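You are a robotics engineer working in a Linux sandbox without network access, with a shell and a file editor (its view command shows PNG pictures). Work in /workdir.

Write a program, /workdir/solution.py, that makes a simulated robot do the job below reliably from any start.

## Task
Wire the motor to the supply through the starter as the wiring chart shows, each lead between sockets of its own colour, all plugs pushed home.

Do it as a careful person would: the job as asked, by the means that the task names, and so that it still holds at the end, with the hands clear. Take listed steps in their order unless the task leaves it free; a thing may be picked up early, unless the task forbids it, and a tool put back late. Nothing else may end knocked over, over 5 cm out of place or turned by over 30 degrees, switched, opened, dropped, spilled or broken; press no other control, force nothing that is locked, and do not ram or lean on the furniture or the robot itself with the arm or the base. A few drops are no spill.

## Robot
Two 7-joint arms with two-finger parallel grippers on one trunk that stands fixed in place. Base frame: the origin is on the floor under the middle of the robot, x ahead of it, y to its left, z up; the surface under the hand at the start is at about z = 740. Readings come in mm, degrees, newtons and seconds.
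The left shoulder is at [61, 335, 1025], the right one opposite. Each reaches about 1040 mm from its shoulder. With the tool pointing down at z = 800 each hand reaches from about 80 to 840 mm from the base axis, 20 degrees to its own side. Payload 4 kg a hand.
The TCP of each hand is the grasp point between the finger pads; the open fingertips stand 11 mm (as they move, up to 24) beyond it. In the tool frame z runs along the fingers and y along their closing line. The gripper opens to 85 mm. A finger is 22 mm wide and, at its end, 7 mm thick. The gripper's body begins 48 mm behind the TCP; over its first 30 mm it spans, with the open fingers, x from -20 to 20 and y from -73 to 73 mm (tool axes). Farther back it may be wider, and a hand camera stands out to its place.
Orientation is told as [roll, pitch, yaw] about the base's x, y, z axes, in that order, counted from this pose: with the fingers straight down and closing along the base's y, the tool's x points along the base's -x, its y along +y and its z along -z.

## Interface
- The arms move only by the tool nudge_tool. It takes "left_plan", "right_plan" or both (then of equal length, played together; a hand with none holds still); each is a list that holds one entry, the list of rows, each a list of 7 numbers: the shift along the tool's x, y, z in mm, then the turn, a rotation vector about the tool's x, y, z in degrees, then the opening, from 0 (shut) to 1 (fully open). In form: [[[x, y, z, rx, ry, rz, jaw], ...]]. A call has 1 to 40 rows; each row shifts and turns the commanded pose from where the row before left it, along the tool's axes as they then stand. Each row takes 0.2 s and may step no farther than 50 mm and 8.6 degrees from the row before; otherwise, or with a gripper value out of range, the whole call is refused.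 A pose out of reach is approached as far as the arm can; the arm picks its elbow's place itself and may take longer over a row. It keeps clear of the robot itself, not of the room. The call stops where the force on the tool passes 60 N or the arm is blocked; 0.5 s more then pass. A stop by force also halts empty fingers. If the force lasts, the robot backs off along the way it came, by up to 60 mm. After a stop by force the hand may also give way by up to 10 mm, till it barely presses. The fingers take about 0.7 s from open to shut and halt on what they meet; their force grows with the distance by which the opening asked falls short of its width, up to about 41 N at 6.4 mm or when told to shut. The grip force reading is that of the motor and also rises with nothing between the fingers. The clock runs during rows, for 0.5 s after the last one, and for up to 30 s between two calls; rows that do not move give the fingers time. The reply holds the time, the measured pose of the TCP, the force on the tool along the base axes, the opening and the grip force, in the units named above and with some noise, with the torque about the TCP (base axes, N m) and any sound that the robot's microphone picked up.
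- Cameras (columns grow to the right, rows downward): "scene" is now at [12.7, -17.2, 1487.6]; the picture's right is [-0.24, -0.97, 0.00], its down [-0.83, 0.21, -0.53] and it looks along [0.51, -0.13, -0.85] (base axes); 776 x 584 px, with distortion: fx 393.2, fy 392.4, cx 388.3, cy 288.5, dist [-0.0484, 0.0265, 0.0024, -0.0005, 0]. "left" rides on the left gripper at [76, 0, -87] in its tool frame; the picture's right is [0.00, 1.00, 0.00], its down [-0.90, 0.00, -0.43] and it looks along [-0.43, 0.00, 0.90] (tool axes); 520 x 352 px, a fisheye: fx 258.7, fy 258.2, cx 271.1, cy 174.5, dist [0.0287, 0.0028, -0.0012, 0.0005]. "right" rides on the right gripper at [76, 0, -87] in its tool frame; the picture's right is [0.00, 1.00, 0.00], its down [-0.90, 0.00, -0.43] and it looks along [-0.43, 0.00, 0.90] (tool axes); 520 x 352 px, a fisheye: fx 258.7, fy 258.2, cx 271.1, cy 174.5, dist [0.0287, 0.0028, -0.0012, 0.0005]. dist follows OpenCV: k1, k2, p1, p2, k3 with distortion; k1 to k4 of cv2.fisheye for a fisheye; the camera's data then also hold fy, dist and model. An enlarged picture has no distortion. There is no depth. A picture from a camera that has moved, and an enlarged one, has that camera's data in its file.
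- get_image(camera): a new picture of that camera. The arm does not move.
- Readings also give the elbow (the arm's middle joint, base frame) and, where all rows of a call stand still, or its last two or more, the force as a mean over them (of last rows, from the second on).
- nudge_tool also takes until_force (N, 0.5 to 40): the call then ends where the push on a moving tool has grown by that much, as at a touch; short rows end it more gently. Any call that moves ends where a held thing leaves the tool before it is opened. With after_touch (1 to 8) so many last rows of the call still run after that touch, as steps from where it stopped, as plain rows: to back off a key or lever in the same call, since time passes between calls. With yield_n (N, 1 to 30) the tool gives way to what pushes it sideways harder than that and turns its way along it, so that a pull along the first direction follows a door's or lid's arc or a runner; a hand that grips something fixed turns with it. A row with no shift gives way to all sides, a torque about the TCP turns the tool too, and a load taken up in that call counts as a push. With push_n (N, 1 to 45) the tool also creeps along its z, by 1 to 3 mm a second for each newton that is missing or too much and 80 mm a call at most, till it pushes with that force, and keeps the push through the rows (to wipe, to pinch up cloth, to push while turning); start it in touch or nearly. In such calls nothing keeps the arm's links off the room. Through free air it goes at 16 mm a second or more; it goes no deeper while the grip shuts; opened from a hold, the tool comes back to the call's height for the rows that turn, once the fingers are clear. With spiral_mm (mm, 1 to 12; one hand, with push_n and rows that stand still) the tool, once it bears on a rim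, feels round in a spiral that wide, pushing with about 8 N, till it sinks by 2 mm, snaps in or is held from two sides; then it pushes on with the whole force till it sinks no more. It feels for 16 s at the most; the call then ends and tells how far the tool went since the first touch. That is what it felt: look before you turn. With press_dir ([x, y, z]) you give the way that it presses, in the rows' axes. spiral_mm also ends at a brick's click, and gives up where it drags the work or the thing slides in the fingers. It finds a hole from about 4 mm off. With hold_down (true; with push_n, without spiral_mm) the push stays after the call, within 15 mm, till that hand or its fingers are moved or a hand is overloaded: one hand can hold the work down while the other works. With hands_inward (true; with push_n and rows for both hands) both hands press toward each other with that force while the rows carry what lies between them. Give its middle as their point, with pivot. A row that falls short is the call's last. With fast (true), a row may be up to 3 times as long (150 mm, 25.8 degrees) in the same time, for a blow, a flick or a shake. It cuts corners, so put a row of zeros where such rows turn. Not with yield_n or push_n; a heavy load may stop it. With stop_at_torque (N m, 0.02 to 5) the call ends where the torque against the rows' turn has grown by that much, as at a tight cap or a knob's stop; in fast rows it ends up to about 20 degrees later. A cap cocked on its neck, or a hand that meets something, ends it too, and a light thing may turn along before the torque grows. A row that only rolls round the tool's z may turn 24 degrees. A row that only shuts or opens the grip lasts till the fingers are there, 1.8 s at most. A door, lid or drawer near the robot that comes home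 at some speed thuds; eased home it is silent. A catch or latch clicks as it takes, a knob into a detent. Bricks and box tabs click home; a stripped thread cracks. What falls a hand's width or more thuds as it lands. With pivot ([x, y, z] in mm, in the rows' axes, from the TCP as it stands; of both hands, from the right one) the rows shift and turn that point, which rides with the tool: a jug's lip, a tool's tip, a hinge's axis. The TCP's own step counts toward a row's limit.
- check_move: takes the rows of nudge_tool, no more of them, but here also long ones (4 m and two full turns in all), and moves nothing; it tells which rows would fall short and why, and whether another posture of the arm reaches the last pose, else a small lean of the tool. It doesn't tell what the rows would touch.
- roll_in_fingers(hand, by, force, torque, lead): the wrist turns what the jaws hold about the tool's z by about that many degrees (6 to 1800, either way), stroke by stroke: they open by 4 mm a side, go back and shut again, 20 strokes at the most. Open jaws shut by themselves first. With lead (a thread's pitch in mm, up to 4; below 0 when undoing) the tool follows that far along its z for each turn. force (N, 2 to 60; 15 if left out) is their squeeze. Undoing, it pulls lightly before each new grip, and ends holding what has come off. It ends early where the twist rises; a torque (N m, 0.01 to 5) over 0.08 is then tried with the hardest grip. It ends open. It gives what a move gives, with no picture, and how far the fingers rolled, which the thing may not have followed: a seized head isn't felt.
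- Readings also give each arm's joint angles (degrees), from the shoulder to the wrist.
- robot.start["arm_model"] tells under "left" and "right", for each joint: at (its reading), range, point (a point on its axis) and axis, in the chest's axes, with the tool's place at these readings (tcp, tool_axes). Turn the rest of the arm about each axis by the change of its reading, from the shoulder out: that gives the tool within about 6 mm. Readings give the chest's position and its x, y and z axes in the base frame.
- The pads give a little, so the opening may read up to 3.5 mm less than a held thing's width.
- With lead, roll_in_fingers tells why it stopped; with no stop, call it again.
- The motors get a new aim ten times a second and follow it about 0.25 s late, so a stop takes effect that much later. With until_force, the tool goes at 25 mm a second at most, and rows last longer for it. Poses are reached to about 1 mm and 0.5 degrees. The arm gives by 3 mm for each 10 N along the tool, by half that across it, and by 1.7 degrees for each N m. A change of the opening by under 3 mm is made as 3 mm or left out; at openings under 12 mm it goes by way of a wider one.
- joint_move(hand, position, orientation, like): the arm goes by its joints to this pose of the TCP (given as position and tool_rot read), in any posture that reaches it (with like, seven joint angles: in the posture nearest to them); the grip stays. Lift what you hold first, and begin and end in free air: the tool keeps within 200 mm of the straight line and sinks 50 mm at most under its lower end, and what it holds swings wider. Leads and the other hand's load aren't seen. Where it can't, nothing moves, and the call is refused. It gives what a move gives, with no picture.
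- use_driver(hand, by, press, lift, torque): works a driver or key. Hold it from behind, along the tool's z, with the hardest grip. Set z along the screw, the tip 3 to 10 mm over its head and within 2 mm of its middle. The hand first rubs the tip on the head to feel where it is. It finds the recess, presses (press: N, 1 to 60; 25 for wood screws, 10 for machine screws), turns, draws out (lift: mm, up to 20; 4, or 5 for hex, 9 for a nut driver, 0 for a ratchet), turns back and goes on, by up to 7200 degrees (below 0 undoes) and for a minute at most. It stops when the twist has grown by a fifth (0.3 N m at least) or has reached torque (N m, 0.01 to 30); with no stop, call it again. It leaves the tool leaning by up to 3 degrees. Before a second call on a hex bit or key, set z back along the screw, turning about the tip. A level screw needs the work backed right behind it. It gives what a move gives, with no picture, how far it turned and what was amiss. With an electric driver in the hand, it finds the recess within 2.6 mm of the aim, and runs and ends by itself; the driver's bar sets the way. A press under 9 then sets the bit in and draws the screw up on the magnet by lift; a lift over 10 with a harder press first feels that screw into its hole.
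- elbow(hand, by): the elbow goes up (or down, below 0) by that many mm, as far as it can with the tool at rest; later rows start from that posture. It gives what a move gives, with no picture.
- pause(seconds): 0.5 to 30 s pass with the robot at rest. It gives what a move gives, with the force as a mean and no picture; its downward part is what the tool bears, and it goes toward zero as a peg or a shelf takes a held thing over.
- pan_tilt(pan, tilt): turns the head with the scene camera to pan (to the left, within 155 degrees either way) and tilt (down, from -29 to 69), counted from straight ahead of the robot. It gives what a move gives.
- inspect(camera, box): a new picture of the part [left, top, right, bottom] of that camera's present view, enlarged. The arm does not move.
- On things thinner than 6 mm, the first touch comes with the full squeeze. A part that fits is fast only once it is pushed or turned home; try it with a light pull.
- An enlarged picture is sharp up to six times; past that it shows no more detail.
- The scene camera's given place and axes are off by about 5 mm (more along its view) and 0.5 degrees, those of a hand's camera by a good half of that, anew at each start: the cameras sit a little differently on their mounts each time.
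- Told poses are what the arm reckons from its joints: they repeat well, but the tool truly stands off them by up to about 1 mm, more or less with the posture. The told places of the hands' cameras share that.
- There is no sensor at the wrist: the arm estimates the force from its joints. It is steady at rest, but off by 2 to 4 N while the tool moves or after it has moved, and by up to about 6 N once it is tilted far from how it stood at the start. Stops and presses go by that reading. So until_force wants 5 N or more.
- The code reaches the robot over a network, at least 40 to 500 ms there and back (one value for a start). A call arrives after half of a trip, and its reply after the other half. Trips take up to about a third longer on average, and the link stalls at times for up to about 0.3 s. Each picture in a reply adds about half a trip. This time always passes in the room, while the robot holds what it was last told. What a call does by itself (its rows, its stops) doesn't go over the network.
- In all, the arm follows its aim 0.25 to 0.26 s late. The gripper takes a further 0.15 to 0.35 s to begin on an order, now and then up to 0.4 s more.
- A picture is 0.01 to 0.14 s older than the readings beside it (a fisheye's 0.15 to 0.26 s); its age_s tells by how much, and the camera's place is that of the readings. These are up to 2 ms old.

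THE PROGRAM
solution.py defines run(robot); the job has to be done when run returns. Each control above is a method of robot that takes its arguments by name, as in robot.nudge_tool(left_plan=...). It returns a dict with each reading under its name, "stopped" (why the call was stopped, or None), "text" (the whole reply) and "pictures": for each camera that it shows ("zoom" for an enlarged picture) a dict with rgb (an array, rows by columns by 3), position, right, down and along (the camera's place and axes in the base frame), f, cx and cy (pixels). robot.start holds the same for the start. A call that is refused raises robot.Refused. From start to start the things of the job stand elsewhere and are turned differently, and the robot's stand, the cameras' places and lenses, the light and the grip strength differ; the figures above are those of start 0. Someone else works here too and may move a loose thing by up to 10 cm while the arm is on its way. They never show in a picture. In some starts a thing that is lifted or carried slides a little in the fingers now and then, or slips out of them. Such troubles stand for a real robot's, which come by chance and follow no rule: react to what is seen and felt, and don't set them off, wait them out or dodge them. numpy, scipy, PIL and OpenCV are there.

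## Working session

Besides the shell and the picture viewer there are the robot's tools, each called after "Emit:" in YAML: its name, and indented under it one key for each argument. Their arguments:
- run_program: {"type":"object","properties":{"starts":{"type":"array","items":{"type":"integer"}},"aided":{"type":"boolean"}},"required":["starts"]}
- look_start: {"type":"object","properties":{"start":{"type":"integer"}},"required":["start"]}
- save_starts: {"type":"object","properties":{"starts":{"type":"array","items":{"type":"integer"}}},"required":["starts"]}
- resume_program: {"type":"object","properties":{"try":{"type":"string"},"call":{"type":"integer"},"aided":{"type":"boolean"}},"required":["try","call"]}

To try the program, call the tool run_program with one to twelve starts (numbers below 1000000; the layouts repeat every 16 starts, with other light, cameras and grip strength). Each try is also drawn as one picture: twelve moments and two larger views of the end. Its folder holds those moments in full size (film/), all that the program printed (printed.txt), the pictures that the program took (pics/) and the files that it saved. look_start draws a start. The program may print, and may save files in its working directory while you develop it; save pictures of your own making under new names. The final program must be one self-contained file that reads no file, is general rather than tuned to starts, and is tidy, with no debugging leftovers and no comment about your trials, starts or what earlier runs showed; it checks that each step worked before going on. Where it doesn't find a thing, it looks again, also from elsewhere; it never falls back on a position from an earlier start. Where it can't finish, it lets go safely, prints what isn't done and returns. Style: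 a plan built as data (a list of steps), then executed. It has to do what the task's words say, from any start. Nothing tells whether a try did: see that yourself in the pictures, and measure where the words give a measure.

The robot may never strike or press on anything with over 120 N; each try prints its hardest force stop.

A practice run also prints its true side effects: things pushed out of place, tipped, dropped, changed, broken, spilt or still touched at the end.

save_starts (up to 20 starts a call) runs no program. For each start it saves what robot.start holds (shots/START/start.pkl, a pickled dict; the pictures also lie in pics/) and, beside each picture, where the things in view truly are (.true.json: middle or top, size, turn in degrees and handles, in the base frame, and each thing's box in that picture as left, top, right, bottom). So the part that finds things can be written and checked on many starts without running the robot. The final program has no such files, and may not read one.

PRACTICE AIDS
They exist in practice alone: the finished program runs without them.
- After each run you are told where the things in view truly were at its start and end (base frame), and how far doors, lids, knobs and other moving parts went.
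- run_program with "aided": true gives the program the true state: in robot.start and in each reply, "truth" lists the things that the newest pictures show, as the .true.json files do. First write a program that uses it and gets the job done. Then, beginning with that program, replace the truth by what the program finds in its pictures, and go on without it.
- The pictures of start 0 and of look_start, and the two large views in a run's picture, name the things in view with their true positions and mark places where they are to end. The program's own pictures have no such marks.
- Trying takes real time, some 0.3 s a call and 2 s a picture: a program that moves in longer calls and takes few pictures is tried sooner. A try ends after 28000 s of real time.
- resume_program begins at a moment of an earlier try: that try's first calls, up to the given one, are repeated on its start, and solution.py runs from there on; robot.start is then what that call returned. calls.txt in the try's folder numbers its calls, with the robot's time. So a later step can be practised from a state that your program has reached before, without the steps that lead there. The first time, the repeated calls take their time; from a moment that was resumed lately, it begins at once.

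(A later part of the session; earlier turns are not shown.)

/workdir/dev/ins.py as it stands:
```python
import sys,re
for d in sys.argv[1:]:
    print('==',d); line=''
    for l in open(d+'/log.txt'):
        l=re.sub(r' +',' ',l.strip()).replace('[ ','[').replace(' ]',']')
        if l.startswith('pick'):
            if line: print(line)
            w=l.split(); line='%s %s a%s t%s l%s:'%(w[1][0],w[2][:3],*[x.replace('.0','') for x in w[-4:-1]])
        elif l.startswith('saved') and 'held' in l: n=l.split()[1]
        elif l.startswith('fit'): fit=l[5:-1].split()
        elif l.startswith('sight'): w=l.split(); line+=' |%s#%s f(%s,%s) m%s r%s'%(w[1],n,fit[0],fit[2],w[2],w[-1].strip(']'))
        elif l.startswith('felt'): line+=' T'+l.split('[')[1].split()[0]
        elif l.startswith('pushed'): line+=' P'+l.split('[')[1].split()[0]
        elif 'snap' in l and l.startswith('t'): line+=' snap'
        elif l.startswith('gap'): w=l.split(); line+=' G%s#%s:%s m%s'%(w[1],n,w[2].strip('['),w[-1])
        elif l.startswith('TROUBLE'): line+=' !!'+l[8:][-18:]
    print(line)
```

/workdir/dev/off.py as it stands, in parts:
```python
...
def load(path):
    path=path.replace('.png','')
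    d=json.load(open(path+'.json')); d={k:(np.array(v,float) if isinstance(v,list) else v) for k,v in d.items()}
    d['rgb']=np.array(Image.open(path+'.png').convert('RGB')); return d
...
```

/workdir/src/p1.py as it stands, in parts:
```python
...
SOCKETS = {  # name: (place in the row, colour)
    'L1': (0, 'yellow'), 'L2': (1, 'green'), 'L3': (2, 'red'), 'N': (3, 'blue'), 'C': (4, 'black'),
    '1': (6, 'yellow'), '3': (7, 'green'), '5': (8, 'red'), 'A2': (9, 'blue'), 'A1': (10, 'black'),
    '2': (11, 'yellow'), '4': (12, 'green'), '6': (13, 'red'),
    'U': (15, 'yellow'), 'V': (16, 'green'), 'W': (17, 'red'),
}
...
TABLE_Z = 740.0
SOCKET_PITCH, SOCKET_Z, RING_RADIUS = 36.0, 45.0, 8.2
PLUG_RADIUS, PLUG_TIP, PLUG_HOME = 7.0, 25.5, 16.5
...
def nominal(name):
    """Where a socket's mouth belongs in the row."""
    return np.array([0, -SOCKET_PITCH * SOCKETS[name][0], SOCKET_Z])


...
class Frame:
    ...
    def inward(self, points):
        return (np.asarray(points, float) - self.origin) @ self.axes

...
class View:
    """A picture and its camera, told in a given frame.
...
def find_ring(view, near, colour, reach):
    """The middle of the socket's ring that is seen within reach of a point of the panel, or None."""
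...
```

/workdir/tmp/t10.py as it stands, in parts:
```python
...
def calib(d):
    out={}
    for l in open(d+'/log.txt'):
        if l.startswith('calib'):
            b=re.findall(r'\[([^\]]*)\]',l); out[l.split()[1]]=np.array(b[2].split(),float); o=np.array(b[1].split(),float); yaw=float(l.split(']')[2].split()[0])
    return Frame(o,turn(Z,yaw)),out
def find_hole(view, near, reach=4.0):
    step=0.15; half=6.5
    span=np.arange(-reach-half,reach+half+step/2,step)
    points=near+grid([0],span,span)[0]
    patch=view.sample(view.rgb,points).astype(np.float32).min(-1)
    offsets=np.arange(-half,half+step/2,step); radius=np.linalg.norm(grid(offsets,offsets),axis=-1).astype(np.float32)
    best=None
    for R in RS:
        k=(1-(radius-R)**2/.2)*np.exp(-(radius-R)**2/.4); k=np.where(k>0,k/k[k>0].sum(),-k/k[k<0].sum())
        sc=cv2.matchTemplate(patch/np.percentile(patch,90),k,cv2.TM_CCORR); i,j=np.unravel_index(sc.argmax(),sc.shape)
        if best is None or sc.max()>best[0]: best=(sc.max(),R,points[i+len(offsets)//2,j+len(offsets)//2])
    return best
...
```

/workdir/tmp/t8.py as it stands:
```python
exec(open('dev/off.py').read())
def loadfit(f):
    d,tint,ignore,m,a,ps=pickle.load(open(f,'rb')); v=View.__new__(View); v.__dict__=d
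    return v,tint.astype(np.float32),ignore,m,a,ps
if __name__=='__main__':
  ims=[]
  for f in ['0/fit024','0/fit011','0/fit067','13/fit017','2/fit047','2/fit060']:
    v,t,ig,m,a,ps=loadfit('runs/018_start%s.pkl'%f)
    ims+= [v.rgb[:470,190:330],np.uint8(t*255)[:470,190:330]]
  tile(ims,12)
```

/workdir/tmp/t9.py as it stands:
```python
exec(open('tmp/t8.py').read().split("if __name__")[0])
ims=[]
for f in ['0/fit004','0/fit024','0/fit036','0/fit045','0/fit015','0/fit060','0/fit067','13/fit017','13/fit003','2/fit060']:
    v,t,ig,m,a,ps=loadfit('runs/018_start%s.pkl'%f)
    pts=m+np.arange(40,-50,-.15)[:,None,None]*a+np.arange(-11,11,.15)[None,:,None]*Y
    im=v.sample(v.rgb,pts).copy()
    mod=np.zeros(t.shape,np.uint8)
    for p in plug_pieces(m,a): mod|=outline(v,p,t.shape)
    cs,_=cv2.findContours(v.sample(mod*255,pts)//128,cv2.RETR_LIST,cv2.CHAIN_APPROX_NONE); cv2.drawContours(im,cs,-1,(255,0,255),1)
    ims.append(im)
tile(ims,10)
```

```bash
cd /workdir && python3 - <<'E'
import re
s=open('tmp/t10.py').read()
s=s.replace("sc=cv2.matchTemplate(patch/np.percentile(patch,90),k,cv2.TM_CCORR)","sc=cv2.matchTemplate(np.float32(patch/np.percentile(patch,90)),np.float32(k),cv2.TM_CCORR)")
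open('tmp/t10.py','w').write(s)
E
python3 tmp/t10.py; python3 dev/ins.py runs/018_start*
```

```text
0 [564.1 151.2 740.1] [('U', [0.5, 1.2], [0.5, 0.3], 0.39, 4.8), ('V', [0.8, 1.0], [0.5, 0.3], 0.41, 4.8), ('4', [0.8, 1.3], [0.6, 0.5], 0.37, 4.8), ('6', [0.3, 1.2], [0.3, 0.5], 0.39, 4.8), ('W', [0.1, -0.7], [0.6, 0.3], 0.38, 4.8), ('L1', [0.5, 1.1], [0.8, 0.2], 0.08, 5.4), ('L3', [0.3, 1.0], [0.8, 0.5], 0.38, 4.8), ('5', [0.6, 1.1], [0.5, 0.5], 0.47, 4.8), ('N', [-0.2, -0.2], [0.6, 0.5], 0.41, 4.8), ('A2', [0.1, 1.0], [0.2, 0.3], 0.46, 4.8), ('L2', [0.5, 1.2], [0.8, 0.5], 0.07, 5.4), ('A1', [0.6, 1.1], [0.3, 0.3], 0.48, 4.8)]
2 [614.5 252.8 739.7] [('U', [0.6, 1.4], [0.5, 0.8], 0.4, 4.8), ('4', [0.8, 1.8], [0.5, 1.2], 0.42, 4.8), ('V', [1.0, 1.3], [0.5, 0.8], 0.37, 4.8), ('6', [0.6, 1.3], [0.5, 0.8], 0.43, 4.8), ('W', [0.8, 1.5], [0.3, 0.9], 0.39, 4.8), ('L1', [0.3, 1.7], [0.8, 0.8], 0.11, 5.4), ('L3', [0.8, 1.6], [0.6, 0.9], 0.44, 4.8), ('5', [1.0, 1.1], [0.5, 0.5], 0.44, 4.8), ('N', [1.0, 1.4], [0.9, 0.5], 0.4, 4.8), ('A2', [0.8, 1.5], [0.6, 0.9], 0.41, 4.8), ('L2', [0.8, 1.7], [0.8, 0.8], 0.09, 5.4), ('A1', [0.8, 1.3], [0.5, 0.8], 0.46, 4.8)]
7 [665.  151.7 740.3] [('L2', [-0.4, -1.2], [0.2, 0.0], 0.06, 5.4), ('A1', [-0.2, -0.5], [0.8, 0.3], 0.48, 4.8), ('U', [-0.2, -0.9], [0.8, 0.2], 0.4, 4.8), ('4', [-0.2, -0.9], [0.8, 0.2], 0.39, 4.8), ('V', [-0.4, -0.5], [0.8, 0.2], 0.38, 4.8), ('6', [0.1, -1.4], [0.6, -0.1], 0.41, 4.8), ('W', [-0.4, -0.7], [0.6, 0.2], 0.39, 4.8), ('L1', [-0.4, -0.9], [0.2, 0.2], 0.09, 5.4), ('L3', [-0.2, -0.7], [0.3, 0.2], 0.4, 4.8), ('5', [0.8, 1.0], [1.1, 0.2], 0.44, 4.8), ('N', [-2.5, -1.7], [-1.6, -0.7], 0.43, 4.8), ('A2', [0.0, -0.7], [0.8, 0.3], 0.42, 4.8)]
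13 [713.4 301.9 739.1] [('A2', [-0.2, -0.5], [0.6, 0.5], 0.4, 4.8), ('L2', [0.9, 1.3], [0.5, 0.6], 0.06, 5.4), ('A1', [0.3, 1.0], [0.3, 0.3], 0.47, 4.8), ('U', [-0.4, -0.4], [0.5, 0.5], 0.4, 4.8), ('4', [-0.7, 0.8], [0.2, 0.3], 0.41, 4.8), ('V', [-0.7, -0.7], [0.3, 0.2], 0.4, 4.8), ('6', [0.1, 0.8], [0.3, 0.0], 0.43, 4.8), ('W', [-0.6, -0.2], [0.5, 0.3], 0.39, 4.8), ('L1', [0.5, -0.6], [0.6, 0.5], 0.09, 5.4), ('5', [-0.5, -0.7], [0.3, 0.3], 0.42, 4.8), ('L3', [0.5, 1.1], [0.5, 0.6], 0.44, 4.8), ('N', [0.8, 0.9], [0.5, 0.5], 0.37, 4.8)]
== runs/018_start0
r red a-11 t0 l15:
r red a-11 t0 l15:
r yel a-11 t0 l15: |U#4 f(-2.1,-1.8) m0.01 r1.3 T4.9 snap P16.7 GU#5:0.4 m0.02
r yel a-11 t0 l15: |2#7 f(-0.5,-1.8) m0.01 r1.5 T4.9 snap P16.4 G2#8:-0. m0.02
r gre a-11 t0 l15: |V#10 f(-3.2,-4.4) m0.04 r1.2 T3.8 snap P15.7 GV#11:2.2 m0.06 GV#12:2.5 m0.07 GV#13:1.6 m0.05
r gre a-11 t0 l5: |4#15 f(-2.1,-2.1) m0.04 r1.5 T4.4 snap P16.9 G4#16:0.9 m0.06
r bla a-11 t0 l5:
r red a-4 t0 l15: |6#19 f(-2.8,-1.9) m0.02 r1.5 !!lid in the fingers
r red a-11 t0 l5: |6#21 f(-1.8,-1.7) m0.01 r1.3 T5.3 snap P17. G6#22:0.5 m0.03
r red a-11 t0 l15: |W#24 f(-0.9,-1.7) m0.01 r-0.4 T-0.1 |W#25 f(-0.1,-0.1) m0.01 r-0.6 T0.3 |W#26 f(-0.4,0.3) m0.01 r-0.9 T6.1 snap P15.7 GW#27:0.7 m0.03
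l blu a-11 t0 l15:
l yel a-11 t0 l15: |1#30 f(-0.2,-2.1) m0.01 r1.7 T5. snap P17.7 G1#31:-0.1 m0.02
l yel a-11 t0 l15: |L1#33 f(-0.7,-1.9) m0.01 r1.3 T5.5 snap P17.8 GL1#34:-0.3 m0.02
l red a-11 t0 l15: |L3#36 f(-1.7,-1.7) m0.02 r1.3 T5.1 snap P17.5 GL3#37:-0. m0.03
r red a-11 t0 l15: |5#39 f(-2.4,-2.3) m0.02 r1.2 T4.9 snap P16.5 G5#40:0. m0.03
l blu a-11 t0 l15: |N#42 f(-2.,-1.5) m0.02 r0.1 T5.1 snap P17.1 GN#43:0.9 m0.03
r blu a-11 t0 l15: |A2#45 f(-1.6,-2.9) m0.01 r1.2 T4.8 snap P17.1 GA2#46:0.1 m0.03
l gre a-11 t0 l-5: |L2#48 f(-0.9,-1.6) m0.04 r-0.4 T1.9 |L2#49 f(0.1,1.8) m0.05 r-0.6 T-1.1 |L2#50 f(0.1,-1.) m0.05 r-0.3 T1.5 |L2#51 f(0.4,0.4) m0.05 r-0.2 T-1.3 |L2#52 f(-0.4,-0.5) m0.05 r-0.4 T-0.1 |L2#53 f(-0.,-0.1) m0.05 r-0.2 T-0.2 |L2#54 f(0.2,-0.4) m0.05 r-0. T0.2 |L2#55 f(-0.2,0.3) m0.05 r-0.4 T-0.3 !!not find socket L2
l gre a-11 t0 l15: |3#57 f(-2.3,-2.8) m0.04 r1.1 T4.9 snap P16.6 G3#58:1. m0.05
l gre a-11 t0 l15: |L2#60 f(-1.7,-2.1) m0.04 r1.3 T5.8 snap P17.5 GL2#61:-0.1 m0.04
r bla a-11 t0 l15: |C#63 f(-3.9,-5.8) m0.05 r-0.2 T-1.8 |C#64 f(1.,1.6) m0.03 r-0.1 T5.8 snap P17.9 GC#65:-0.5 m0.05
r bla a-11 t0 l15: |A1#67 f(-1.7,-7.2) m0.06 r1.2 T3.6 P13. |A1#68 f(1.2,-0.9) m0.02 r1.2 T4.9 P13.2 GA1#69:4.1 m0.07 GA1#70:4.4 m0.07 GA1#71:4.3 m0.06 !!1 does not go home GL1#73:-0.1 m0.02 GL2#74:-0.1 m0.05 GL3#75:0.4 m0.03 GN#76:0.5 m0.03 GC#77:0.4 m0.05 G1#78:0.5 m0.02 G3#79:1. m0.05 G5#80:0.3 m0.03 GA2#81:0.2 m0.03 GA1#82:4.4 m0.06 GA1#83:4.1 m0.06 GA1#84:4.3 m0.07 G2#85:0.3 m0.02 G4#86:0.8 m0.05 G6#87:0.6 m0.03 GU#88:0.8 m0.02 GV#89:2. m0.06 GV#90:2. m0.06 GV#91:2.6 m0.07 GW#92:0.4 m0.03
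== runs/018_start13
r red a-11 t0 l15:
r yel a-11 t0 l15: |2#3 f(-1.,-2.3) m0.01 r-0.2 T4.9 snap P17.6 G2#4:1.4 m0.02
r yel a-11 t0 l15: |U#6 f(-0.2,-1.7) m0.01 r-0.6 T0.3 |U#7 f(-0.4,0.4) m0.01 r1. T4.3 snap P15.4 GU#8:0.6 m0.02
r bla a-11 t0 l15:
r gre a-11 t0 l15: |4#11 f(-3.,-5.6) m0.06 r0.8 T-1.8 |4#12 f(-0.7,-1.5) m0.06 r1.2 T3.7 snap P16.6 G4#13:1.2 m0.06
r gre a-4 t0 l15: |V#15 f(-5.2,-7.3) m0.07 r-0.5 !!lid in the fingers
r gre a-11 t0 l15: |V#17 f(-4.2,-6.8) m0.07 r-0.4 T-3.8 |V#18 f(-0.5,-1.2) m0.07 r-1.4 T-0.3 |V#19 f(-0.4,-0.8) m0.07 r-1.2 T3.6 P14.2 |V#20 f(-6.5,-2.3) m0.07 r-1.1 T-0.4 |V#21 f(-0.,0.3) m0.07 r1.3 T-0.5 |V#22 f(-0.3,-0.6) m0.07 r1.2 T-0.2 |V#23 f(-0.2,-0.3) m0.07 r-1.4 T-0.4 |V#24 f(0.1,0.2) m0.07 r1. T0.7 !! not find socket V
r gre a-11 t0 l15: |V#26 f(-4.3,-7.1) m0.07 r-0.7 T-3.5 |V#27 f(0.1,-0.6) m0.07 r-1. T0.5 |V#28 f(-1.,-1.2) m0.07 r-1.2 T3. P19.2 |V#29 f(-7.4,-1.9) m0.07 r-1.3 !!lid in the fingers
r gre a-11 t0 l15: |V#31 f(-2.8,-7.) m0.07 r1.5 T-1.8 |V#32 f(-0.8,-1.1) m0.06 r-0.9 T-1.7 |V#33 f(-0.7,-0.9) m0.07 r-1.4 T3.9 P18.4 |V#34 f(-5.6,-0.5) m0.06 r-1.2 T-2.8 |V#35 f(-1.,-2.2) m0.05 r1.3 T-0.9 |V#36 f(-0.3,-1.5) m0.06 r-1.2 T-0.4 |V#37 f(0.6,2.6) m0.06 r-1.4 T0.5 |V#38 f(0.5,0.2) m0.05 r-0.9 T1. !! not find socket V
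r gre a-11 t0 l15: |V#40 f(-4.5,-7.) m0.07 r-0.2 T-3.3 |V#41 f(-1.1,-1.1) m0.07 r-1. T-0.6 |V#42 f(-0.1,-0.5) m0.07 r-1.2 T4.3 P17.1 |V#43 f(-5.3,-4.3) m0.06 r-1.1 T-1.4 |V#44 f(-0.2,-1.) m0.08 r-1.5 T-0.1 |V#45 f(-0.2,0.) m0.08 r-1.8 T-0.5 |V#46 f(0.4,-0.3) m0.09 r-1.3 T0.3 |V#47 f(-0.2,-0.) m0.08 r-1.6 T-0.2 !! not find socket V
r gre a-11 t0 l15: |V#49 f(-4.5,-7.4) m0.07 r-0.7 T-3.6 |V#50 f(-0.4,-1.4) m0.07 r-1.2 T-0.1 |V#51 f(0.,-0.1) m0.07 r-1.4 T4.3 P12.8 |V#52 f(-6.4,-1.3) m0.06 r-1.6 T0.7 |V#53 f(-0.4,-2.) m0.06 r-1.2 T-0.8 |V#54 f(-0.3,-0.3) m0.07 r-1.4 T-0.2 |V#55 f(-0.5,-1.3) m0.08 r-1.4 T-0.8 |V#56 f(-0.1,0.6) m0.08 r-1.9 T0. !! not find socket V
r gre a-17 t0 l15: |V#58 f(-4.2,-5.9) m0.07 r-0.7 T-3.4 |V#59 f(-0.7,-1.2) m0.08 r-1.2 T0. |V#60 f(-0.1,-0.6) m0.08 r-1.1 T4.3 P15. |V#61 f(-3.9,-1.9) m0.06 r-1.4 T-2.2 |V#62 f(0.1,-1.) m0.06 r-1.1 T0.6 |V#63 f(0.1,0.5) m0.06 r-1.4 T-0. |V#64 f(-0.2,-0.3) m0.06 r-1.4 T-0.4 |V#65 f(0.2,0.3) m0.06 r-1.2 T0.1 !! not find socket V
r gre a-17 t0 l15: |V#67 f(-4.5,-6.5) m0.08 r-0.7 T-3.7 |V#68 f(-0.4,-1.) m0.07 r-1.2 T0.1 |V#69 f(0.2,-0.) m0.07 r-1.2 T4.6 P13.2 |V#70 f(-7.6,-1.) m0.06 r-1.1 T-0.2 |V#71 f(-0.6,-1.4) m0.07 r-1.2 T-0.2 |V#72 f(-0.4,-0.) m0.07 r-1.4 T-0.8 |V#73 f(0.7,-0.1) m0.07 r-1. T0.4 |V#74 f(-0.1,0.3) m0.07 r-1.2 T0.1 !! not find socket V
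r gre a-11 t0 l15: |V#76 f(-5.5,-6.2) m0.06 r-0.7 T-3.3 |V#77 f(-0.6,-2.6) m0.07 r-0.7 T-0.2 |V#78 f(0.,0.4) m0.07 r-1.3 T4.3 P18. |V#79 f(-6.5,-3.2) m0.06 r-1.4 !!lid in the fingers
r gre a-11 t0 l22: |V#81 f(-5.3,-5.4) m0.1 r-0.5 T-3.9 |V#82 f(-1.3,-1.5) m0.1 r-0.7 T-0.8 |V#83 f(0.4,-0.2) m0.1 r-0.7 T4.5 P11.6 |V#84 f(-6.7,0.9) m0.1 r-0.9 !!lid in the fingers
r gre a-17 t0 l15: |V#86 f(-4.5,-6.1) m0.08 r-0.7 T-3.3 |V#87 f(-0.1,-0.5) m0.08 r-0.9 T1.1 |V#88 f(-0.9,0.1) m0.08 r-1.4 T3.3 snap P15.2 GV#89:3.2 m0.07 GV#90:3.3 m0.08 GV#91:3.3 m0.07 !!V does not go home
r red a-11 t0 l15: |6#93 f(-2.3,-1.8) m0.02 r0.7 T4.7 snap P16.1 G6#94:0.9 m0.03
r red a-11 t0 l15: |W#96 f(-2.5,-1.3) m0.02 r-0.4 T-0.9 |W#97 f(0.,-0.7) m0.02 r-0.7 T4.8 snap P16.5 GW#98:1. m0.03
l blu a-11 t0 l15:
l yel a-11 t0 l15: |1#101 f(-1.8,-1.4) m0.01 r1. T5.8 snap P17.2 G1#102:0.4 m0.02
l yel a-11 t0 l15: |L1#104 f(-1.3,-1.7) m0.02 r-0.2 T5.8 snap P17.9 GL1#105:-0.7 m0.02
r red a-11 t0 l15: |5#107 f(-2.,-2.1) m0.02 r-0.7 T-0.2 |5#108 f(0.,-0.1) m0.02 r-0.4 T4.6 snap P16.2 G5#109:0.5 m0.03
l red a-11 t0 l15: |L3#111 f(-0.6,-1.6) m0.02 r1.5 T5.2 snap P17.5 GL3#112:0. m0.03
l blu a-11 t0 l15: |N#114 f(-0.9,-1.4) m0.02 r1.2 T5.4 snap P17.6 GN#115:0.5 m0.03
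r blu a-11 t0 l15: |A2#117 f(-2.3,-2.3) m0.02 r-0.6 T-0.4 |A2#118 f(-0.5,-0.2) m0.02 r-0.4 T1.3 |A2#119 f(0.1,0.6) m0.02 r-0.4 T4.1 snap P15.3 GA2#120:0.5 m0.03
l gre a-11 t0 l15: |3#122 f(-2.2,-1.6) m0.05 r1. T5.4 snap P16.7 G3#123:1.8 m0.07
l gre a-4 t0 l15: |L2#125 f(-1.3,-2.6) m0.05 r1.6 T5.7 snap P18.1 GL2#126:0.3 m0.06
r bla a-4 t0 l22: |A1#128 f(-6.,-2.2) m0.07 r1. !!lid in the fingers
l bla a-11 t0 l15: |C#130 f(-1.2,-0.7) m0.05 r-0.1 T5.6 snap P16.6 GC#131:-0.1 m0.06
r bla a-11 t0 l15: |A1#133 f(-0.1,-5.6) m0.06 r-0.7 T-2.6 |A1#134 f(-0.2,-0.6) m0.04 r1.4 T4.9 snap P18.9 GA1#135:0.6 m0.04 GL1#137:-0.4 m0.02 GL2#138:0.2 m0.05 GL3#139:0.1 m0.03 GN#140:0.1 m0.03 GC#141:-0.1 m0.06 G1#142:0.6 m0.02 G3#143:1.6 m0.08 G5#144:1. m0.03 GA2#145:0.9 m0.04 GA1#146:0.6 m0.04 G2#147:1.3 m0.02 G4#148:1. m0.06 G6#149:0.7 m0.02 GU#150:1.1 m0.02 GV#151:3. m0.07 GV#152:3.3 m0.07 GV#153:3.7 m0.07 GW#154:0.9 m0.03
== runs/018_start2
r red a-11 t0 l15:
l red a-11 t0 l15:
r yel a-11 t0 l15: |U#4 f(-3.,-1.6) m0.01 r1.3 T6.3 snap P16.7 GU#5:-0.1 m0.02
l yel a-11 t0 l15: |2#7 f(0.1,-2.2) m0.01 r1.3 T4.8 P12. |2#8 f(-0.4,0.3) m0.01 r1. T4.8 P12.1 snap G2#9:0.7 m0.02
r bla a-11 t0 l15:
r gre a-11 t0 l15: |4#12 f(-0.9,-2.) m0.03 r1.7 T4.9 snap P17.4 G4#13:1.6 m0.06
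r gre a-4 t0 l15: |V#15 f(-3.5,-3.8) m0.05 r1.1 !!lid in the fingers
r gre a-11 t0 l15: |V#17 f(-2.2,-5.4) m0.04 r1.3 T4.8 snap P17.6 GV#18:1.5 m0.07
r red a-11 t0 l15: |6#20 f(-2.1,-1.5) m0.01 r1.1 T5.2 snap P17.4 G6#21:0.2 m0.02
r red a-11 t0 l15: |W#23 f(-2.2,-3.5) m0.02 r1.5 T5.2 snap P17.1 GW#24:-0.3 m0.03
l gre a-11 t0 l15:
r blu a-11 t0 l15:
l yel a-11 t0 l15: |L1#28 f(-0.3,-2.2) m0.01 r1.3 T4.6 snap P16.7 GL1#29:0.6 m0.02
r yel a-11 t0 l15: |1#31 f(-0.5,-1.2) m0.01 r1.2 T4.9 snap P16.1 G1#32:0.4 m0.02
l red a-11 t0 l15: |L3#34 f(-3.3,2.1) m0.02 r1.3 T4.8 snap P16.7 GL3#35:0.5 m0.03
r red a-11 t0 l15: |5#37 f(-1.6,-1.4) m0.02 r1. T4.5 snap P15.9 G5#38:0.4 m0.03
r blu a-11 t0 l15: |N#40 f(-3.1,-1.1) m0.02 r0.7 T3.7 snap P16.1 GN#41:0.8 m0.03
r blu a-11 t0 l15: |A2#43 f(-1.5,-1.6) m0.02 r1.3 T5. snap P16.1 GA2#44:0.1 m0.03
l gre a-4 t0 l15: |3#46 f(-2.7,0.4) m0.06 r1.2 T4.6 snap P15.4 G3#47:2.3 m0.07 G3#48:2.4 m0.07 G3#49:2. m0.07 !!3 does not go home
l gre a-4 t0 l15: |L2#51 f(-2.4,-3.) m0.04 r1.4 T4.3 P12. |L2#52 f(0.,-1.7) m0.04 r1.3 T4.2 snap P15.7 GL2#53:1.8 m0.06
r bla a-4 t0 l15: |C#55 f(-2.7,0.8) m0.05 r0.8 !!lid in the fingers
l bla a-11 t0 l15: |C#57 f(-0.6,-4.1) m0.06 r1.5 T4.3 snap P16.4 GC#58:1.1 m0.06
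r bla a-11 t0 l15: |A1#60 f(-2.6,-4.8) m0.07 r1.1 T-1.8 |A1#61 f(-0.3,0.6) m0.03 r0.9 T4.9 snap P16.7 GA1#62:0.7 m0.08 GL1#64:0.5 m0.02 GL2#65:1.5 m0.06 GL3#66:1.1 m0.03 GN#67:0.7 m0.03 GC#68:1.3 m0.09 G1#69:0.5 m0.02 G3#70:2.1 m0.07 G3#71:2.6 m0.07 G3#72:2.5 m0.07 G5#73:1. m0.03 GA2#74:0.4 m0.03 GA1#75:0.7 m0.07 G2#76:0.2 m0.02 G4#77:2.2 m0.07 G4#78:2.4 m0.07 G4#79:2.6 m0.07 G6#80:0. m0.02 GU#81:0.8 m0.03 GV#82:1.5 m0.07 GW#83:-0.2 m0.02
== runs/018_start7
r red a-11 t0 l15:
l red a-11 t-14 l22:
r yel a-11 t0 l15: |2#4 f(-1.6,-2.8) m0.02 r-0.4 T-0.8 |2#5 f(-0.6,-0.1) m0.02 r-0.7 T3.8 snap P16.8 G2#6:1.5 m0.02
r yel a-11 t0 l15: |U#8 f(-2.2,-1.4) m0.01 r-0.9 T0.8 |U#9 f(-0.2,0.2) m0.01 r-1. T-2.2 |U#10 f(-0.3,-0.9) m0.01 r-1.2 T4.6 snap P17. GU#11:0.7 m0.02
r gre a-11 t0 l15: |4#13 f(-3.7,-5.) m0.06 r-0.7 T-2.1 |4#14 f(-2.,-3.3) m0.08 r-0.9 T-1.9 |4#15 f(1.3,2.2) m0.09 r-0.9 T5.7 P13.3 |4#16 f(-6.,2.8) m0.08 r-0.7 T1.8 |4#17 f(-2.1,-3.3) m0.08 r-0.9 !!lid in the fingers
r gre a-11 t0 l15: |4#19 f(-3.1,-4.1) m0.06 r-0.7 T-1.4 |4#20 f(-1.9,-4.2) m0.08 r-0.7 T-1.9 |4#21 f(-0.8,-0.7) m0.09 r-1.2 T3.9 P17.5 |4#22 f(-4.5,-5.) m0.08 r-1.2 T0.8 |4#23 f(-0.1,-0.2) m0.11 r-1.6 T0. |4#24 f(-0.2,0.) m0.12 r-1.7 T-0.4 |4#25 f(0.2,-0.3) m0.12 r-1.5 T1.3 |4#26 f(0.4,0.9) m0.12 r-1.2 T-1. !! not find socket 4
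r gre a-11 t0 l15: |4#28 f(-2.2,-7.5) m0.06 r-0.7 T-0.6 |4#29 f(-1.4,-3.8) m0.07 r-1.2 T-1.3 |4#30 f(-0.6,-0.5) m0.09 r-1.6 T3.8 snap P18.6 G4#31:2. m0.09 G4#32:3.2 m0.09 G4#33:2.6 m0.08 !!4 does not go home
r gre a-11 t0 l15: |V#35 f(-3.,-4.3) m0.07 r-0.5 T-1.5 |V#36 f(-1.6,-3.4) m0.08 r-0.7 T-1.5 |V#37 f(-0.3,-0.7) m0.08 r-0.9 T4. P12.8 |V#38 f(-4.9,-2.8) m0.08 r-0.7 T1.6 |V#39 f(-0.1,-0.6) m0.09 r-1.2 T0.4 |V#40 f(-0.4,-0.3) m0.09 r-1.5 !!lid in the fingers
r gre a-11 t0 l15: |V#42 f(-4.,-4.7) m0.07 r-0.4 T-2.6 |V#43 f(-1.5,-2.9) m0.08 r-0.7 T-1. |V#44 f(-0.4,-0.7) m0.08 r-0.9 T3.6 P8.5 |V#45 f(-3.5,-4.7) m0.08 r-0.7 !!lid in the fingers
r gre a-11 t0 l15: |V#47 f(-4.,-5.3) m0.08 r-0.4 T-2.6 |V#48 f(-1.1,-2.7) m0.08 r-0.7 T-1.1 |V#49 f(-0.7,-0.8) m0.09 r-1.2 T4.3 snap P16.9 GV#50:1.9 m0.08
r red a-11 t0 l15: |6#52 f(-1.5,-1.7) m0.01 r-1.2 T-1.7 |6#53 f(-0.1,-2.4) m0.02 r-0.7 T1.2 |6#54 f(-0.1,1.) m0.02 r-1.2 T4.4 snap P16.2 G6#55:0.5 m0.03
r red a-11 t0 l15: |W#57 f(-1.7,-2.) m0.02 r-0.7 T-1.1 |W#58 f(-0.3,-0.5) m0.02 r-0.7 T5.3 snap P16.6 GW#59:0.7 m0.03
l gre a-11 t0 l15:
r blu a-11 t0 l15:
l yel a-11 t0 l15: |1#63 f(-1.2,-2.2) m0.01 r1.1 T5.1 snap P15.9 G1#64:1. m0.02
l yel a-11 t0 l15: |L1#66 f(-0.5,-2.7) m0.02 r-0.7 T-1.3 |L1#67 f(0.2,-0.4) m0.02 r-0.9 T0.2 |L1#68 f(-0.4,0.2) m0.01 r-1.1 T5.1 snap P16.5 GL1#69:0.8 m0.02
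l red a-11 t0 l15: |L3#71 f(-1.8,-0.8) m0.04 r-0.7 T-0.7 |L3#72 f(-0.6,-0.3) m0.04 r-0.9 T-0. |L3#73 f(0.5,-0.2) m0.03 r-0.9 T4.6 P13.2 |L3#74 f(-1.,-0.2) m0.02 r-0.9 T-0.1 |L3#75 f(-0.1,-0.3) m0.02 r-0.7 T-0.1 |L3#76 f(-0.4,0.3) m0.02 r-0.9 T-0.5 |L3#77 f(0.,-0.6) m0.02 r-0.9 T-0. |L3#78 f(-0.,0.1) m0.02 r-0.7 T0.1 !!not find socket L3
r red a-11 t0 l15: |L3#80 f(-2.6,-2.4) m0.02 r-0.7 T0.1 |L3#81 f(-0.1,0.) m0.02 r-0.7 T-1. |L3#82 f(-0.2,-1.) m0.02 r-0.4 T5.3 snap P17.2 GL3#83:0.7 m0.03
r red a-11 t0 l15: |5#85 f(-1.9,-1.5) m0.02 r1. T5. snap P16.1 G5#86:0.7 m0.03
r blu a-4 t0 l15: |N#88 f(-2.5,-2.7) m0.02 r-0.9 T1.4 |N#89 f(0.3,-0.9) m0.03 r-0.4 !!lid in the fingers
r blu a-11 t0 l15: |A2#91 f(-2.7,-1.6) m0.02 r-0.4 T-0.2 |A2#92 f(0.2,-0.2) m0.02 r1. T5.8 snap P15.9 GA2#93:0.8 m0.03
l blu a-11 t0 l15: |N#95 f(-2.4,-1.3) m0.02 r-0.7 T-0.4 |N#96 f(-0.2,-1.) m0.02 r-0.7 T0.4 |N#97 f(-0.1,-0.3) m0.02 r-0.5 T4.1 snap P15.8 GN#98:1.6 m0.04
l gre a-11 t0 l15: |3#100 f(-3.3,-2.1) m0.1 r1. T-1.8 |3#101 f(-0.2,-0.8) m0.09 r1.2 T4.1 snap P16.9 G3#102:2.8 m0.09 G3#103:3. m0.09 G3#104:3.8 m0.09 !!3 does not go home
l gre a-11 t0 l15: |L2#106 f(-3.6,-5.8) m0.06 r-0.9 T-3.2 |L2#107 f(-0.9,-2.) m0.07 r-1.2 T-0.3 |L2#108 f(-0.1,-0.2) m0.08 r-1.2 T4.4 P12.3 |L2#109 f(-2.2,-0.9) m0.07 r-1.2 T-1.7 |L2#110 f(-0.,-0.2) m0.07 r-1.2 T0.7 |L2#111 f(0.1,0.5) m0.08 r-1.2 T-0.6 |L2#112 f(0.9,3.3) m0.07 r-1.2 T0.8 |L2#113 f(-0.6,-3.4) m0.07 r-0.7 T-0.5 !!not find socket L2
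l gre a-11 t0 l15: |L2#115 f(-3.9,-5.4) m0.06 r-0.7 T-2.7 |L2#116 f(-0.6,-2.1) m0.08 r-0.9 T-0.6 |L2#117 f(-0.8,-1.1) m0.07 r-1.2 T3.7 P15.1 |L2#118 f(-3.4,-2.3) m0.05 r-1.1 T-0.1 |L2#119 f(0.1,0.3) m0.07 r-1.2 T0.3 |L2#120 f(-1.1,-2.5) m0.07 r-1.2 T-1.5 |L2#121 f(0.9,2.5) m0.07 r-1.2 T0.8 |L2#122 f(-0.4,-0.5) m0.06 r-1.4 T-0.4 !!not find socket L2
l gre a-11 t0 l15: |L2#124 f(-2.7,-6.2) m0.06 r-0.9 T-2.2 |L2#125 f(-0.5,-0.9) m0.07 r-1.2 T-0.7 |L2#126 f(-0.5,-1.4) m0.07 r-1.2 T4.2 P15.6 |L2#127 f(-5.,-1.5) m0.07 r-1.2 T-0.8 |L2#128 f(-0.3,-0.4) m0.07 r-1.3 T-0.3 |L2#129 f(0.4,-0.4) m0.07 r-0.9 T0.1 |L2#130 f(-0.7,-0.) m0.08 r-1.5 T-1. |L2#131 f(-0.1,0.2) m0.08 r-1.4 T0.1 !!not find socket L2
r gre a-11 t0 l15: |L2#133 f(-3.2,-4.5) m0.07 r-0.7 T-1.7 |L2#134 f(-1.9,-3.4) m0.07 r-0.7 T-1.7 |L2#135 f(-0.2,-0.2) m0.08 r-1.2 T3.9 P11.7 |L2#136 f(-5.9,1.4) m0.07 r-1.2 T0.7 |L2#137 f(-0.7,-1.4) m0.07 r-1. T-0.6 |L2#138 f(-0.6,-1.3) m0.07 r-1.2 !!lid in the fingers
l gre a-11 t0 l15: |L2#140 f(-3.7,-3.7) m0.06 r-1.2 T-1.4 |L2#141 f(-0.4,-1.2) m0.07 r-0.9 T-0.4 |L2#142 f(0.1,-0.2) m0.06 r-0.9 T4.5 P13.8 |L2#143 f(-0.6,-2.4) m0.05 r-1.2 T0.3 |L2#144 f(-0.4,0.4) m0.06 r-1.4 T-0.4 |L2#145 f(0.1,0.) m0.06 r-1.2 T-0.2 |L2#146 f(0.5,-0.8) m0.06 r-0.9 T0.4 |L2#147 f(-0.4,0.1) m0.06 r-1.2 T-0.2 !!not find socket L2
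l gre a-11 t0 l15: |L2#149 f(-4.2,-3.5) m0.06 r-0.7 T-1.9 |L2#150 f(-0.7,-1.6) m0.06 r-1.1 T-0.6 |L2#151 f(-0.,-0.) m0.07 r-1.2 T4.9 snap P17.7 GL2#152:1.5 m0.08
r bla a-17 t0 l15: |C#154 f(-2.1,-6.9) m0.11 r-0.7 T-3.2 |C#155 f(-0.4,-0.3) m0.07 r-0.9 T0.1 |C#156 f(-0.3,-0.3) m0.07 r-0.9 T4.2 P13.3 |C#157 f(-1.1,-0.9) m0.05 r-1. T-1.7 |C#158 f(0.3,-0.2) m0.05 r-0.9 T1.3 |C#159 f(-0.6,-1.5) m0.05 r-1.2 T-1.4 |C#160 f(0.2,-0.6) m0.05 r-0.7 T0.2 |C#161 f(-0.2,0.1) m0.05 r-0.7 T-0.1 !! not find socket C
l bla a-11 t0 l15: |C#163 f(-3.5,-6.8) m0.06 r-0.9 T-3.2 |C#164 f(-0.4,-0.) m0.04 r-0.9 T1.3 |C#165 f(0.9,0.7) m0.04 r-0.5 T4. P12.7 |C#166 f(-1.4,-0.1) m0.03 r-0.9 T-1.1 |C#167 f(0.2,0.1) m0.03 r-0.9 T4.8 P13.4 GC#168:5.2 m0.08 GC#169:6.8 m0.07 GC#170:6.9 m0.07 !!C does not go home
r bla a-4 t0 l15: |A1#172 f(-0.9,-1.5) m0.05 r-0.5 T-1.4 |A1#173 f(-1.6,-0.8) m0.05 r-0.7 T-1.6 |A1#174 f(0.3,-0.3) m0.05 r-0.7 T4.9 P13.8 |A1#175 f(-0.8,0.8) m0.04 r-0.7 T-0.3 |A1#176 f(-0.4,-0.4) m0.04 r-0.7 T-0.1 |A1#177 f(0.4,2.) m0.03 r-1. T0.1 |A1#178 f(-0.9,-2.8) m0.05 r-0.7 T-1.1 |A1#179 f(0.6,0.5) m0.04 r-0.7 T0.8 !!not find socket A1
r bla a-11 t0 l15: |A1#181 f(-3.4,-1.2) m0.08 r-0.7 T-2.3 |A1#182 f(-0.6,-0.2) m0.07 r1. T4.5 P13.5 |A1#183 f(-1.3,-5.8) m0.06 r-0.5 T4.8 P17.8 GA1#184:7.1 m0.09 GA1#185:8.9 m0.08 GA1#186:8.5 m0.08 !!1 does not go home GL1#188:1.4 m0.02 GL2#189:1.8 m0.09 GL3#190:1.3 m0.04 GN#191:1.7 m0.04 GC#192:7.2 m0.07 GC#193:8.2 m0.08 GC#194:8.2 m0.08 G1#195:1. m0.02 G3#196:3.1 m0.09 G3#197:2.7 m0.08 G3#198:3.2 m0.09 G5#199:1.1 m0.03 GA2#200:1.7 m0.03 GA1#201:9. m0.08 GA1#202:8.8 m0.08 GA1#203:8.8 m0.08 G2#204:1.3 m0.03 G4#205:2.9 m0.09 G4#206:3.2 m0.08 G4#207:2.9 m0.09 G6#208:1. m0.03 GU#209:1. m0.02 GV#210:2.9 m0.09 GV#211:3.4 m0.09 GV#212:3.1 m0.08 GW#213:0.7 m0.03
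```

View /workdir/tmp/a.png

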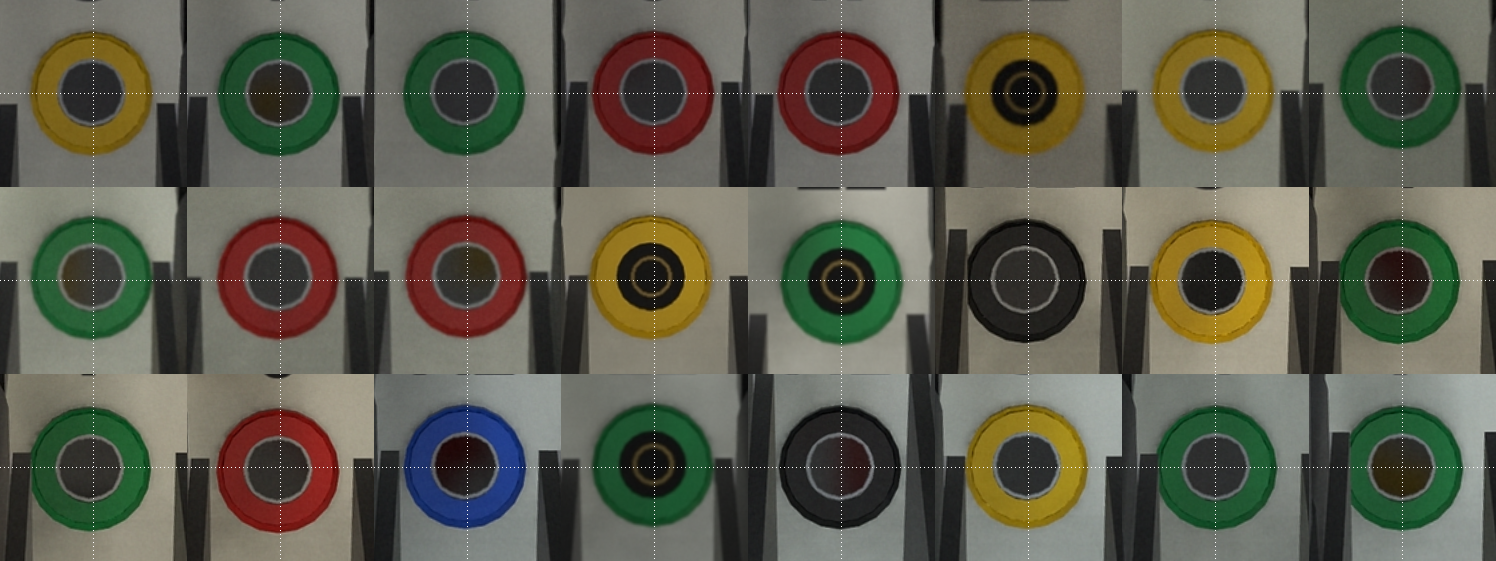

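```bash
cd /workdir && cat > tmp/t11.py <<'E'
exec(open('tmp/t10.py').read().split("RS=np")[0])
RS=np.array([4.8])
for s in (0,2,7,13):
    d=f'runs/018_start{s}'; bench,fx=calib(d); res=[]; seen=set()
    for f in sorted(glob.glob(d+'/pics/*zoom.json')):
        j=json.load(open(f)); p=bench.inward(j['position'])
        if not(-200<p[0]<-150 and 105<p[2]<160): continue
        P=load(f[:-5]); name=min(SOCKETS,key=lambda n:abs(nominal(n)[1]-p[1]))
        if abs(nominal(name)[1]-p[1])>5: continue
        side='left' if SOCKETS[name][0]<5 else 'right'
        if SOCKETS[name][0] in (4,6,7,11) or name in seen: continue
        seen.add(name)
        v=View(P,bench,fx[side]); sc,R,h=find_hole(v,nominal(name)); line=f'{name:3s} hole {(h-nominal(name))[1:]} '
        for RR in (8.2,8.8,9.0,9.2,9.4):
            RING_RADIUS=RR
            r=find_ring(v,nominal(name),SOCKETS[name][1],5); line+=f' {RR}:{None if r is None else (r-nominal(name))[1:]}'
        print(s,line)
E
python3 tmp/t11.py
```

```text
0 U   hole [0.5 0.3]  8.2:[0.5 1.2] 8.8:[0.4 0. ] 9.0:[0.5 0.1] 9.2:[0.5 0.1] 9.4:[0.6 0.2]
0 V   hole [0.5 0.3]  8.2:[0.8 1. ] 8.8:[ 0.4 -0. ] 9.0:[0.4 0. ] 9.2:[0.5 0.1] 9.4:[0.5 0.1]
0 4   hole [0.6 0.5]  8.2:[0.8 1.3] 8.8:[0.5 0. ] 9.0:[0.6 0.1] 9.2:[0.6 0.1] 9.4:[0.7 0.3]
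0 6   hole [0.3 0.5]  8.2:[0.3 1.2] 8.8:[0.2 0.1] 9.0:[0.3 0.2] 9.2:[0.3 0.3] 9.4:[0.4 0.3]
0 W   hole [0.6 0.3]  8.2:[ 0.1 -0.7] 8.8:[0.5 0.1] 9.0:[0.5 0.2] 9.2:[0.6 0.2] 9.4:[0.7 0.3]
0 L1  hole [ 4.1 -3.9]  8.2:[0.5 1.1] 8.8:[0.5 0. ] 9.0:[0.6 0.1] 9.2:[0.7 0.1] 9.4:[0.8 0.2]
0 L3  hole [0.8 0.5]  8.2:[0.3 1. ] 8.8:[0.6 0.2] 9.0:[0.7 0.2] 9.2:[0.8 0.3] 9.4:[0.8 0.3]
0 5   hole [0.5 0.5]  8.2:[0.6 1.1] 8.8:[0.4 0. ] 9.0:[0.5 0.1] 9.2:[0.5 0.1] 9.4:[0.6 0.2]
0 N   hole [0.6 0.5]  8.2:[-0.2 -0.2] 8.8:[0.4 0.2] 9.0:[0.5 0.2] 9.2:[0.6 0.3] 9.4:[0.8 0.3]
0 A2  hole [0.2 0.3]  8.2:[0.1 1. ] 8.8:[ 0. -0.] 9.0:[0.1 0. ] 9.2:[0.1 0.1] 9.4:[0.2 0.2]
0 L2  hole [ 3.6 -3.9]  8.2:[0.5 1.2] 8.8:[0.5 0.2] 9.0:[0.7 0.3] 9.2:[0.7 0.3] 9.4:[0.8 0.3]
0 A1  hole [0.3 0.3]  8.2:[0.6 1.1] 8.8:[ 0.3 -0. ] 9.0:[0.3 0. ] 9.2:[0.3 0.1] 9.4:[0.3 0.1]
2 U   hole [0.5 0.8]  8.2:[0.6 1.4] 8.8:[0.4 0.4] 9.0:[0.5 0.5] 9.2:[0.5 0.5] 9.4:[0.6 0.6]
2 4   hole [0.5 1.2]  8.2:[0.8 1.8] 8.8:[0.4 1. ] 9.0:[0.5 1. ] 9.2:[0.5 1.1] 9.4:[0.6 1.1]
2 V   hole [0.5 0.8]  8.2:[1.  1.3] 8.8:[0.5 0.4] 9.0:[0.5 0.5] 9.2:[0.5 0.5] 9.4:[0.4 0.6]
2 6   hole [0.5 0.8]  8.2:[0.6 1.3] 8.8:[0.5 0.4] 9.0:[0.5 0.5] 9.2:[0.6 0.5] 9.4:[0.6 0.6]
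2 W   hole [0.3 0.9]  8.2:[0.8 1.5] 8.8:[0.4 0.7] 9.0:[0.4 0.7] 9.2:[0.4 0.8] 9.4:[0.4 0.8]
2 L1  hole [-0.4  2.7]  8.2:[0.3 1.7] 8.8:[0.5 0.5] 9.0:[0.5 0.6] 9.2:[0.6 0.6] 9.4:[0.7 0.7]
2 L3  hole [0.6 0.9]  8.2:[0.8 1.6] 8.8:[0.5 0.5] 9.0:[0.5 0.6] 9.2:[0.6 0.6] 9.4:[0.6 0.7]
2 5   hole [0.5 0.5]  8.2:[1.  1.1] 8.8:[0.5 0.2] 9.0:[0.5 0.3] 9.2:[0.5 0.3] 9.4:[0.6 0.4]
2 N   hole [0.9 0.5]  8.2:[1.  1.4] 8.8:[0.9 0.2] 9.0:[0.9 0.3] 9.2:[1.  0.3] 9.4:[1.  0.4]
2 A2  hole [0.6 0.9]  8.2:[0.8 1.5] 8.8:[0.6 0.7] 9.0:[0.7 0.7] 9.2:[0.7 0.8] 9.4:[0.8 0.8]
2 L2  hole [-3.9 -1.5]  8.2:[0.8 1.7] 8.8:[0.7 0.6] 9.0:[0.7 0.7] 9.2:[0.8 0.7] 9.4:[0.8 0.8]
2 A1  hole [0.5 0.8]  8.2:[0.8 1.3] 8.8:[0.4 0.5] 9.0:[0.4 0.5] 9.2:[0.5 0.6] 9.4:[0.5 0.6]
7 L2  hole [1.2 2. ]  8.2:[-0.4 -1.2] 8.8:[ 0.  -0.3] 9.0:[ 0.1 -0.2] 9.2:[ 0.2 -0.2] 9.4:[ 0.3 -0.1]
7 A1  hole [0.8 0.3]  8.2:[-0.2 -0.5] 8.8:[ 0.3 -0.1] 9.0:[0.4 0. ] 9.2:[0.5 0.1] 9.4:[0.7 0.1]
7 U   hole [0.8 0.2]  8.2:[-0.2 -0.9] 8.8:[ 0.5 -0.1] 9.0:[ 0.6 -0.1] 9.2:[0.7 0. ] 9.4:[0.8 0. ]
7 4   hole [0.8 0.2]  8.2:[-0.2 -0.9] 8.8:[ 0.4 -0.1] 9.0:[ 0.5 -0. ] 9.2:[0.7 0. ] 9.4:[0.9 0.1]
7 V   hole [0.8 0.2]  8.2:[-0.4 -0.5] 8.8:[ 0.4 -0.2] 9.0:[ 0.5 -0.2] 9.2:[ 0.8 -0. ] 9.4:[0.9 0. ]
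7 6   hole [ 0.6 -0.1]  8.2:[ 0.1 -1.4] 8.8:[ 0.4 -0.5] 9.0:[ 0.5 -0.4] 9.2:[ 0.5 -0.4] 9.4:[ 0.6 -0.3]
7 W   hole [0.6 0.2]  8.2:[-0.4 -0.7] 8.8:[ 0.2 -0.2] 9.0:[ 0.4 -0.1] 9.2:[ 0.6 -0. ] 9.4:[0.7 0.1]
7 L1  hole [ 1.4 -1.6]  8.2:[-0.4 -0.9] 8.8:[ 0. -0.] 9.0:[0.1 0. ] 9.2:[0.1 0.1] 9.4:[0.3 0.1]
7 L3  hole [0.3 0.2]  8.2:[-0.2 -0.7] 8.8:[ 0.1 -0.1] 9.0:[ 0.2 -0. ] 9.2:[0.3 0. ] 9.4:[0.3 0.1]
7 5   hole [1.1 0.2]  8.2:[0.8 1. ] 8.8:[ 0.8 -0.1] 9.0:[ 0.8 -0.1] 9.2:[ 0.9 -0. ] 9.4:[0.9 0. ]
7 N   hole [-1.6 -0.7]  8.2:[-2.5 -1.7] 8.8:[-2.  -1.1] 9.0:[-1.8 -1. ] 9.2:[-1.7 -0.9] 9.4:[-1.6 -0.9]
7 A2  hole [0.8 0.3]  8.2:[ 0.  -0.7] 8.8:[ 0.5 -0.1] 9.0:[ 0.7 -0. ] 9.2:[0.8 0. ] 9.4:[0.8 0. ]
13 A2  hole [0.6 0.5]  8.2:[-0.2 -0.5] 8.8:[0.3 0.2] 9.0:[0.4 0.2] 9.2:[0.5 0.3] 9.4:[0.6 0.3]
13 L2  hole [-3.7 -2.8]  8.2:[0.9 1.3] 8.8:[0.4 0.4] 9.0:[0.4 0.5] 9.2:[0.5 0.5] 9.4:[0.4 0.6]
13 A1  hole [0.3 0.3]  8.2:[0.3 1. ] 8.8:[0.2 0. ] 9.0:[0.3 0.1] 9.2:[0.3 0.1] 9.4:[0.4 0.2]
13 U   hole [0.5 0.5]  8.2:[-0.4 -0.4] 8.8:[0.1 0.2] 9.0:[0.3 0.2] 9.2:[0.4 0.3] 9.4:[0.4 0.3]
13 4   hole [0.2 0.3]  8.2:[-0.7  0.8] 8.8:[-0.2 -0. ] 9.0:[-0.  0.] 9.2:[0.1 0.1] 9.4:[0.2 0.1]
13 V   hole [0.3 0.2]  8.2:[-0.7 -0.7] 8.8:[-0.2 -0.1] 9.0:[0. 0.] 9.2:[0.2 0.1] 9.4:[0.4 0.1]
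13 6   hole [0.3 0. ]  8.2:[0.1 0.8] 8.8:[ 0.  -0.3] 9.0:[ 0.2 -0.3] 9.2:[ 0.2 -0.2] 9.4:[ 0.3 -0.2]
13 W   hole [0.5 0.3]  8.2:[-0.6 -0.2] 8.8:[0.1 0. ] 9.0:[0.3 0.1] 9.2:[0.4 0.1] 9.4:[0.6 0.2]
13 L1  hole [-0.3  2.7]  8.2:[ 0.5 -0.6] 8.8:[0.5 0.3] 9.0:[0.5 0.4] 9.2:[0.6 0.5] 9.4:[0.6 0.5]
13 5   hole [0.3 0.3]  8.2:[-0.5 -0.7] 8.8:[ 0.1 -0. ] 9.0:[0.3 0.1] 9.2:[0.4 0.1] 9.4:[0.5 0.2]
13 L3  hole [0.5 0.6]  8.2:[0.5 1.1] 8.8:[0.3 0.3] 9.0:[0.3 0.3] 9.2:[0.4 0.5] 9.4:[0.4 0.5]
13 N   hole [0.5 0.5]  8.2:[0.8 0.9] 8.8:[0.5 0.1] 9.0:[0.5 0.2] 9.2:[0.6 0.2] 9.4:[0.7 0.3]
```

```bash
cd /workdir && sed -i 's/36.0, 45.0, 8.2/36.0, 45.0, 9.1/' src/p1.py && python3 tmp/t9.py
```

```text
(no output)
```

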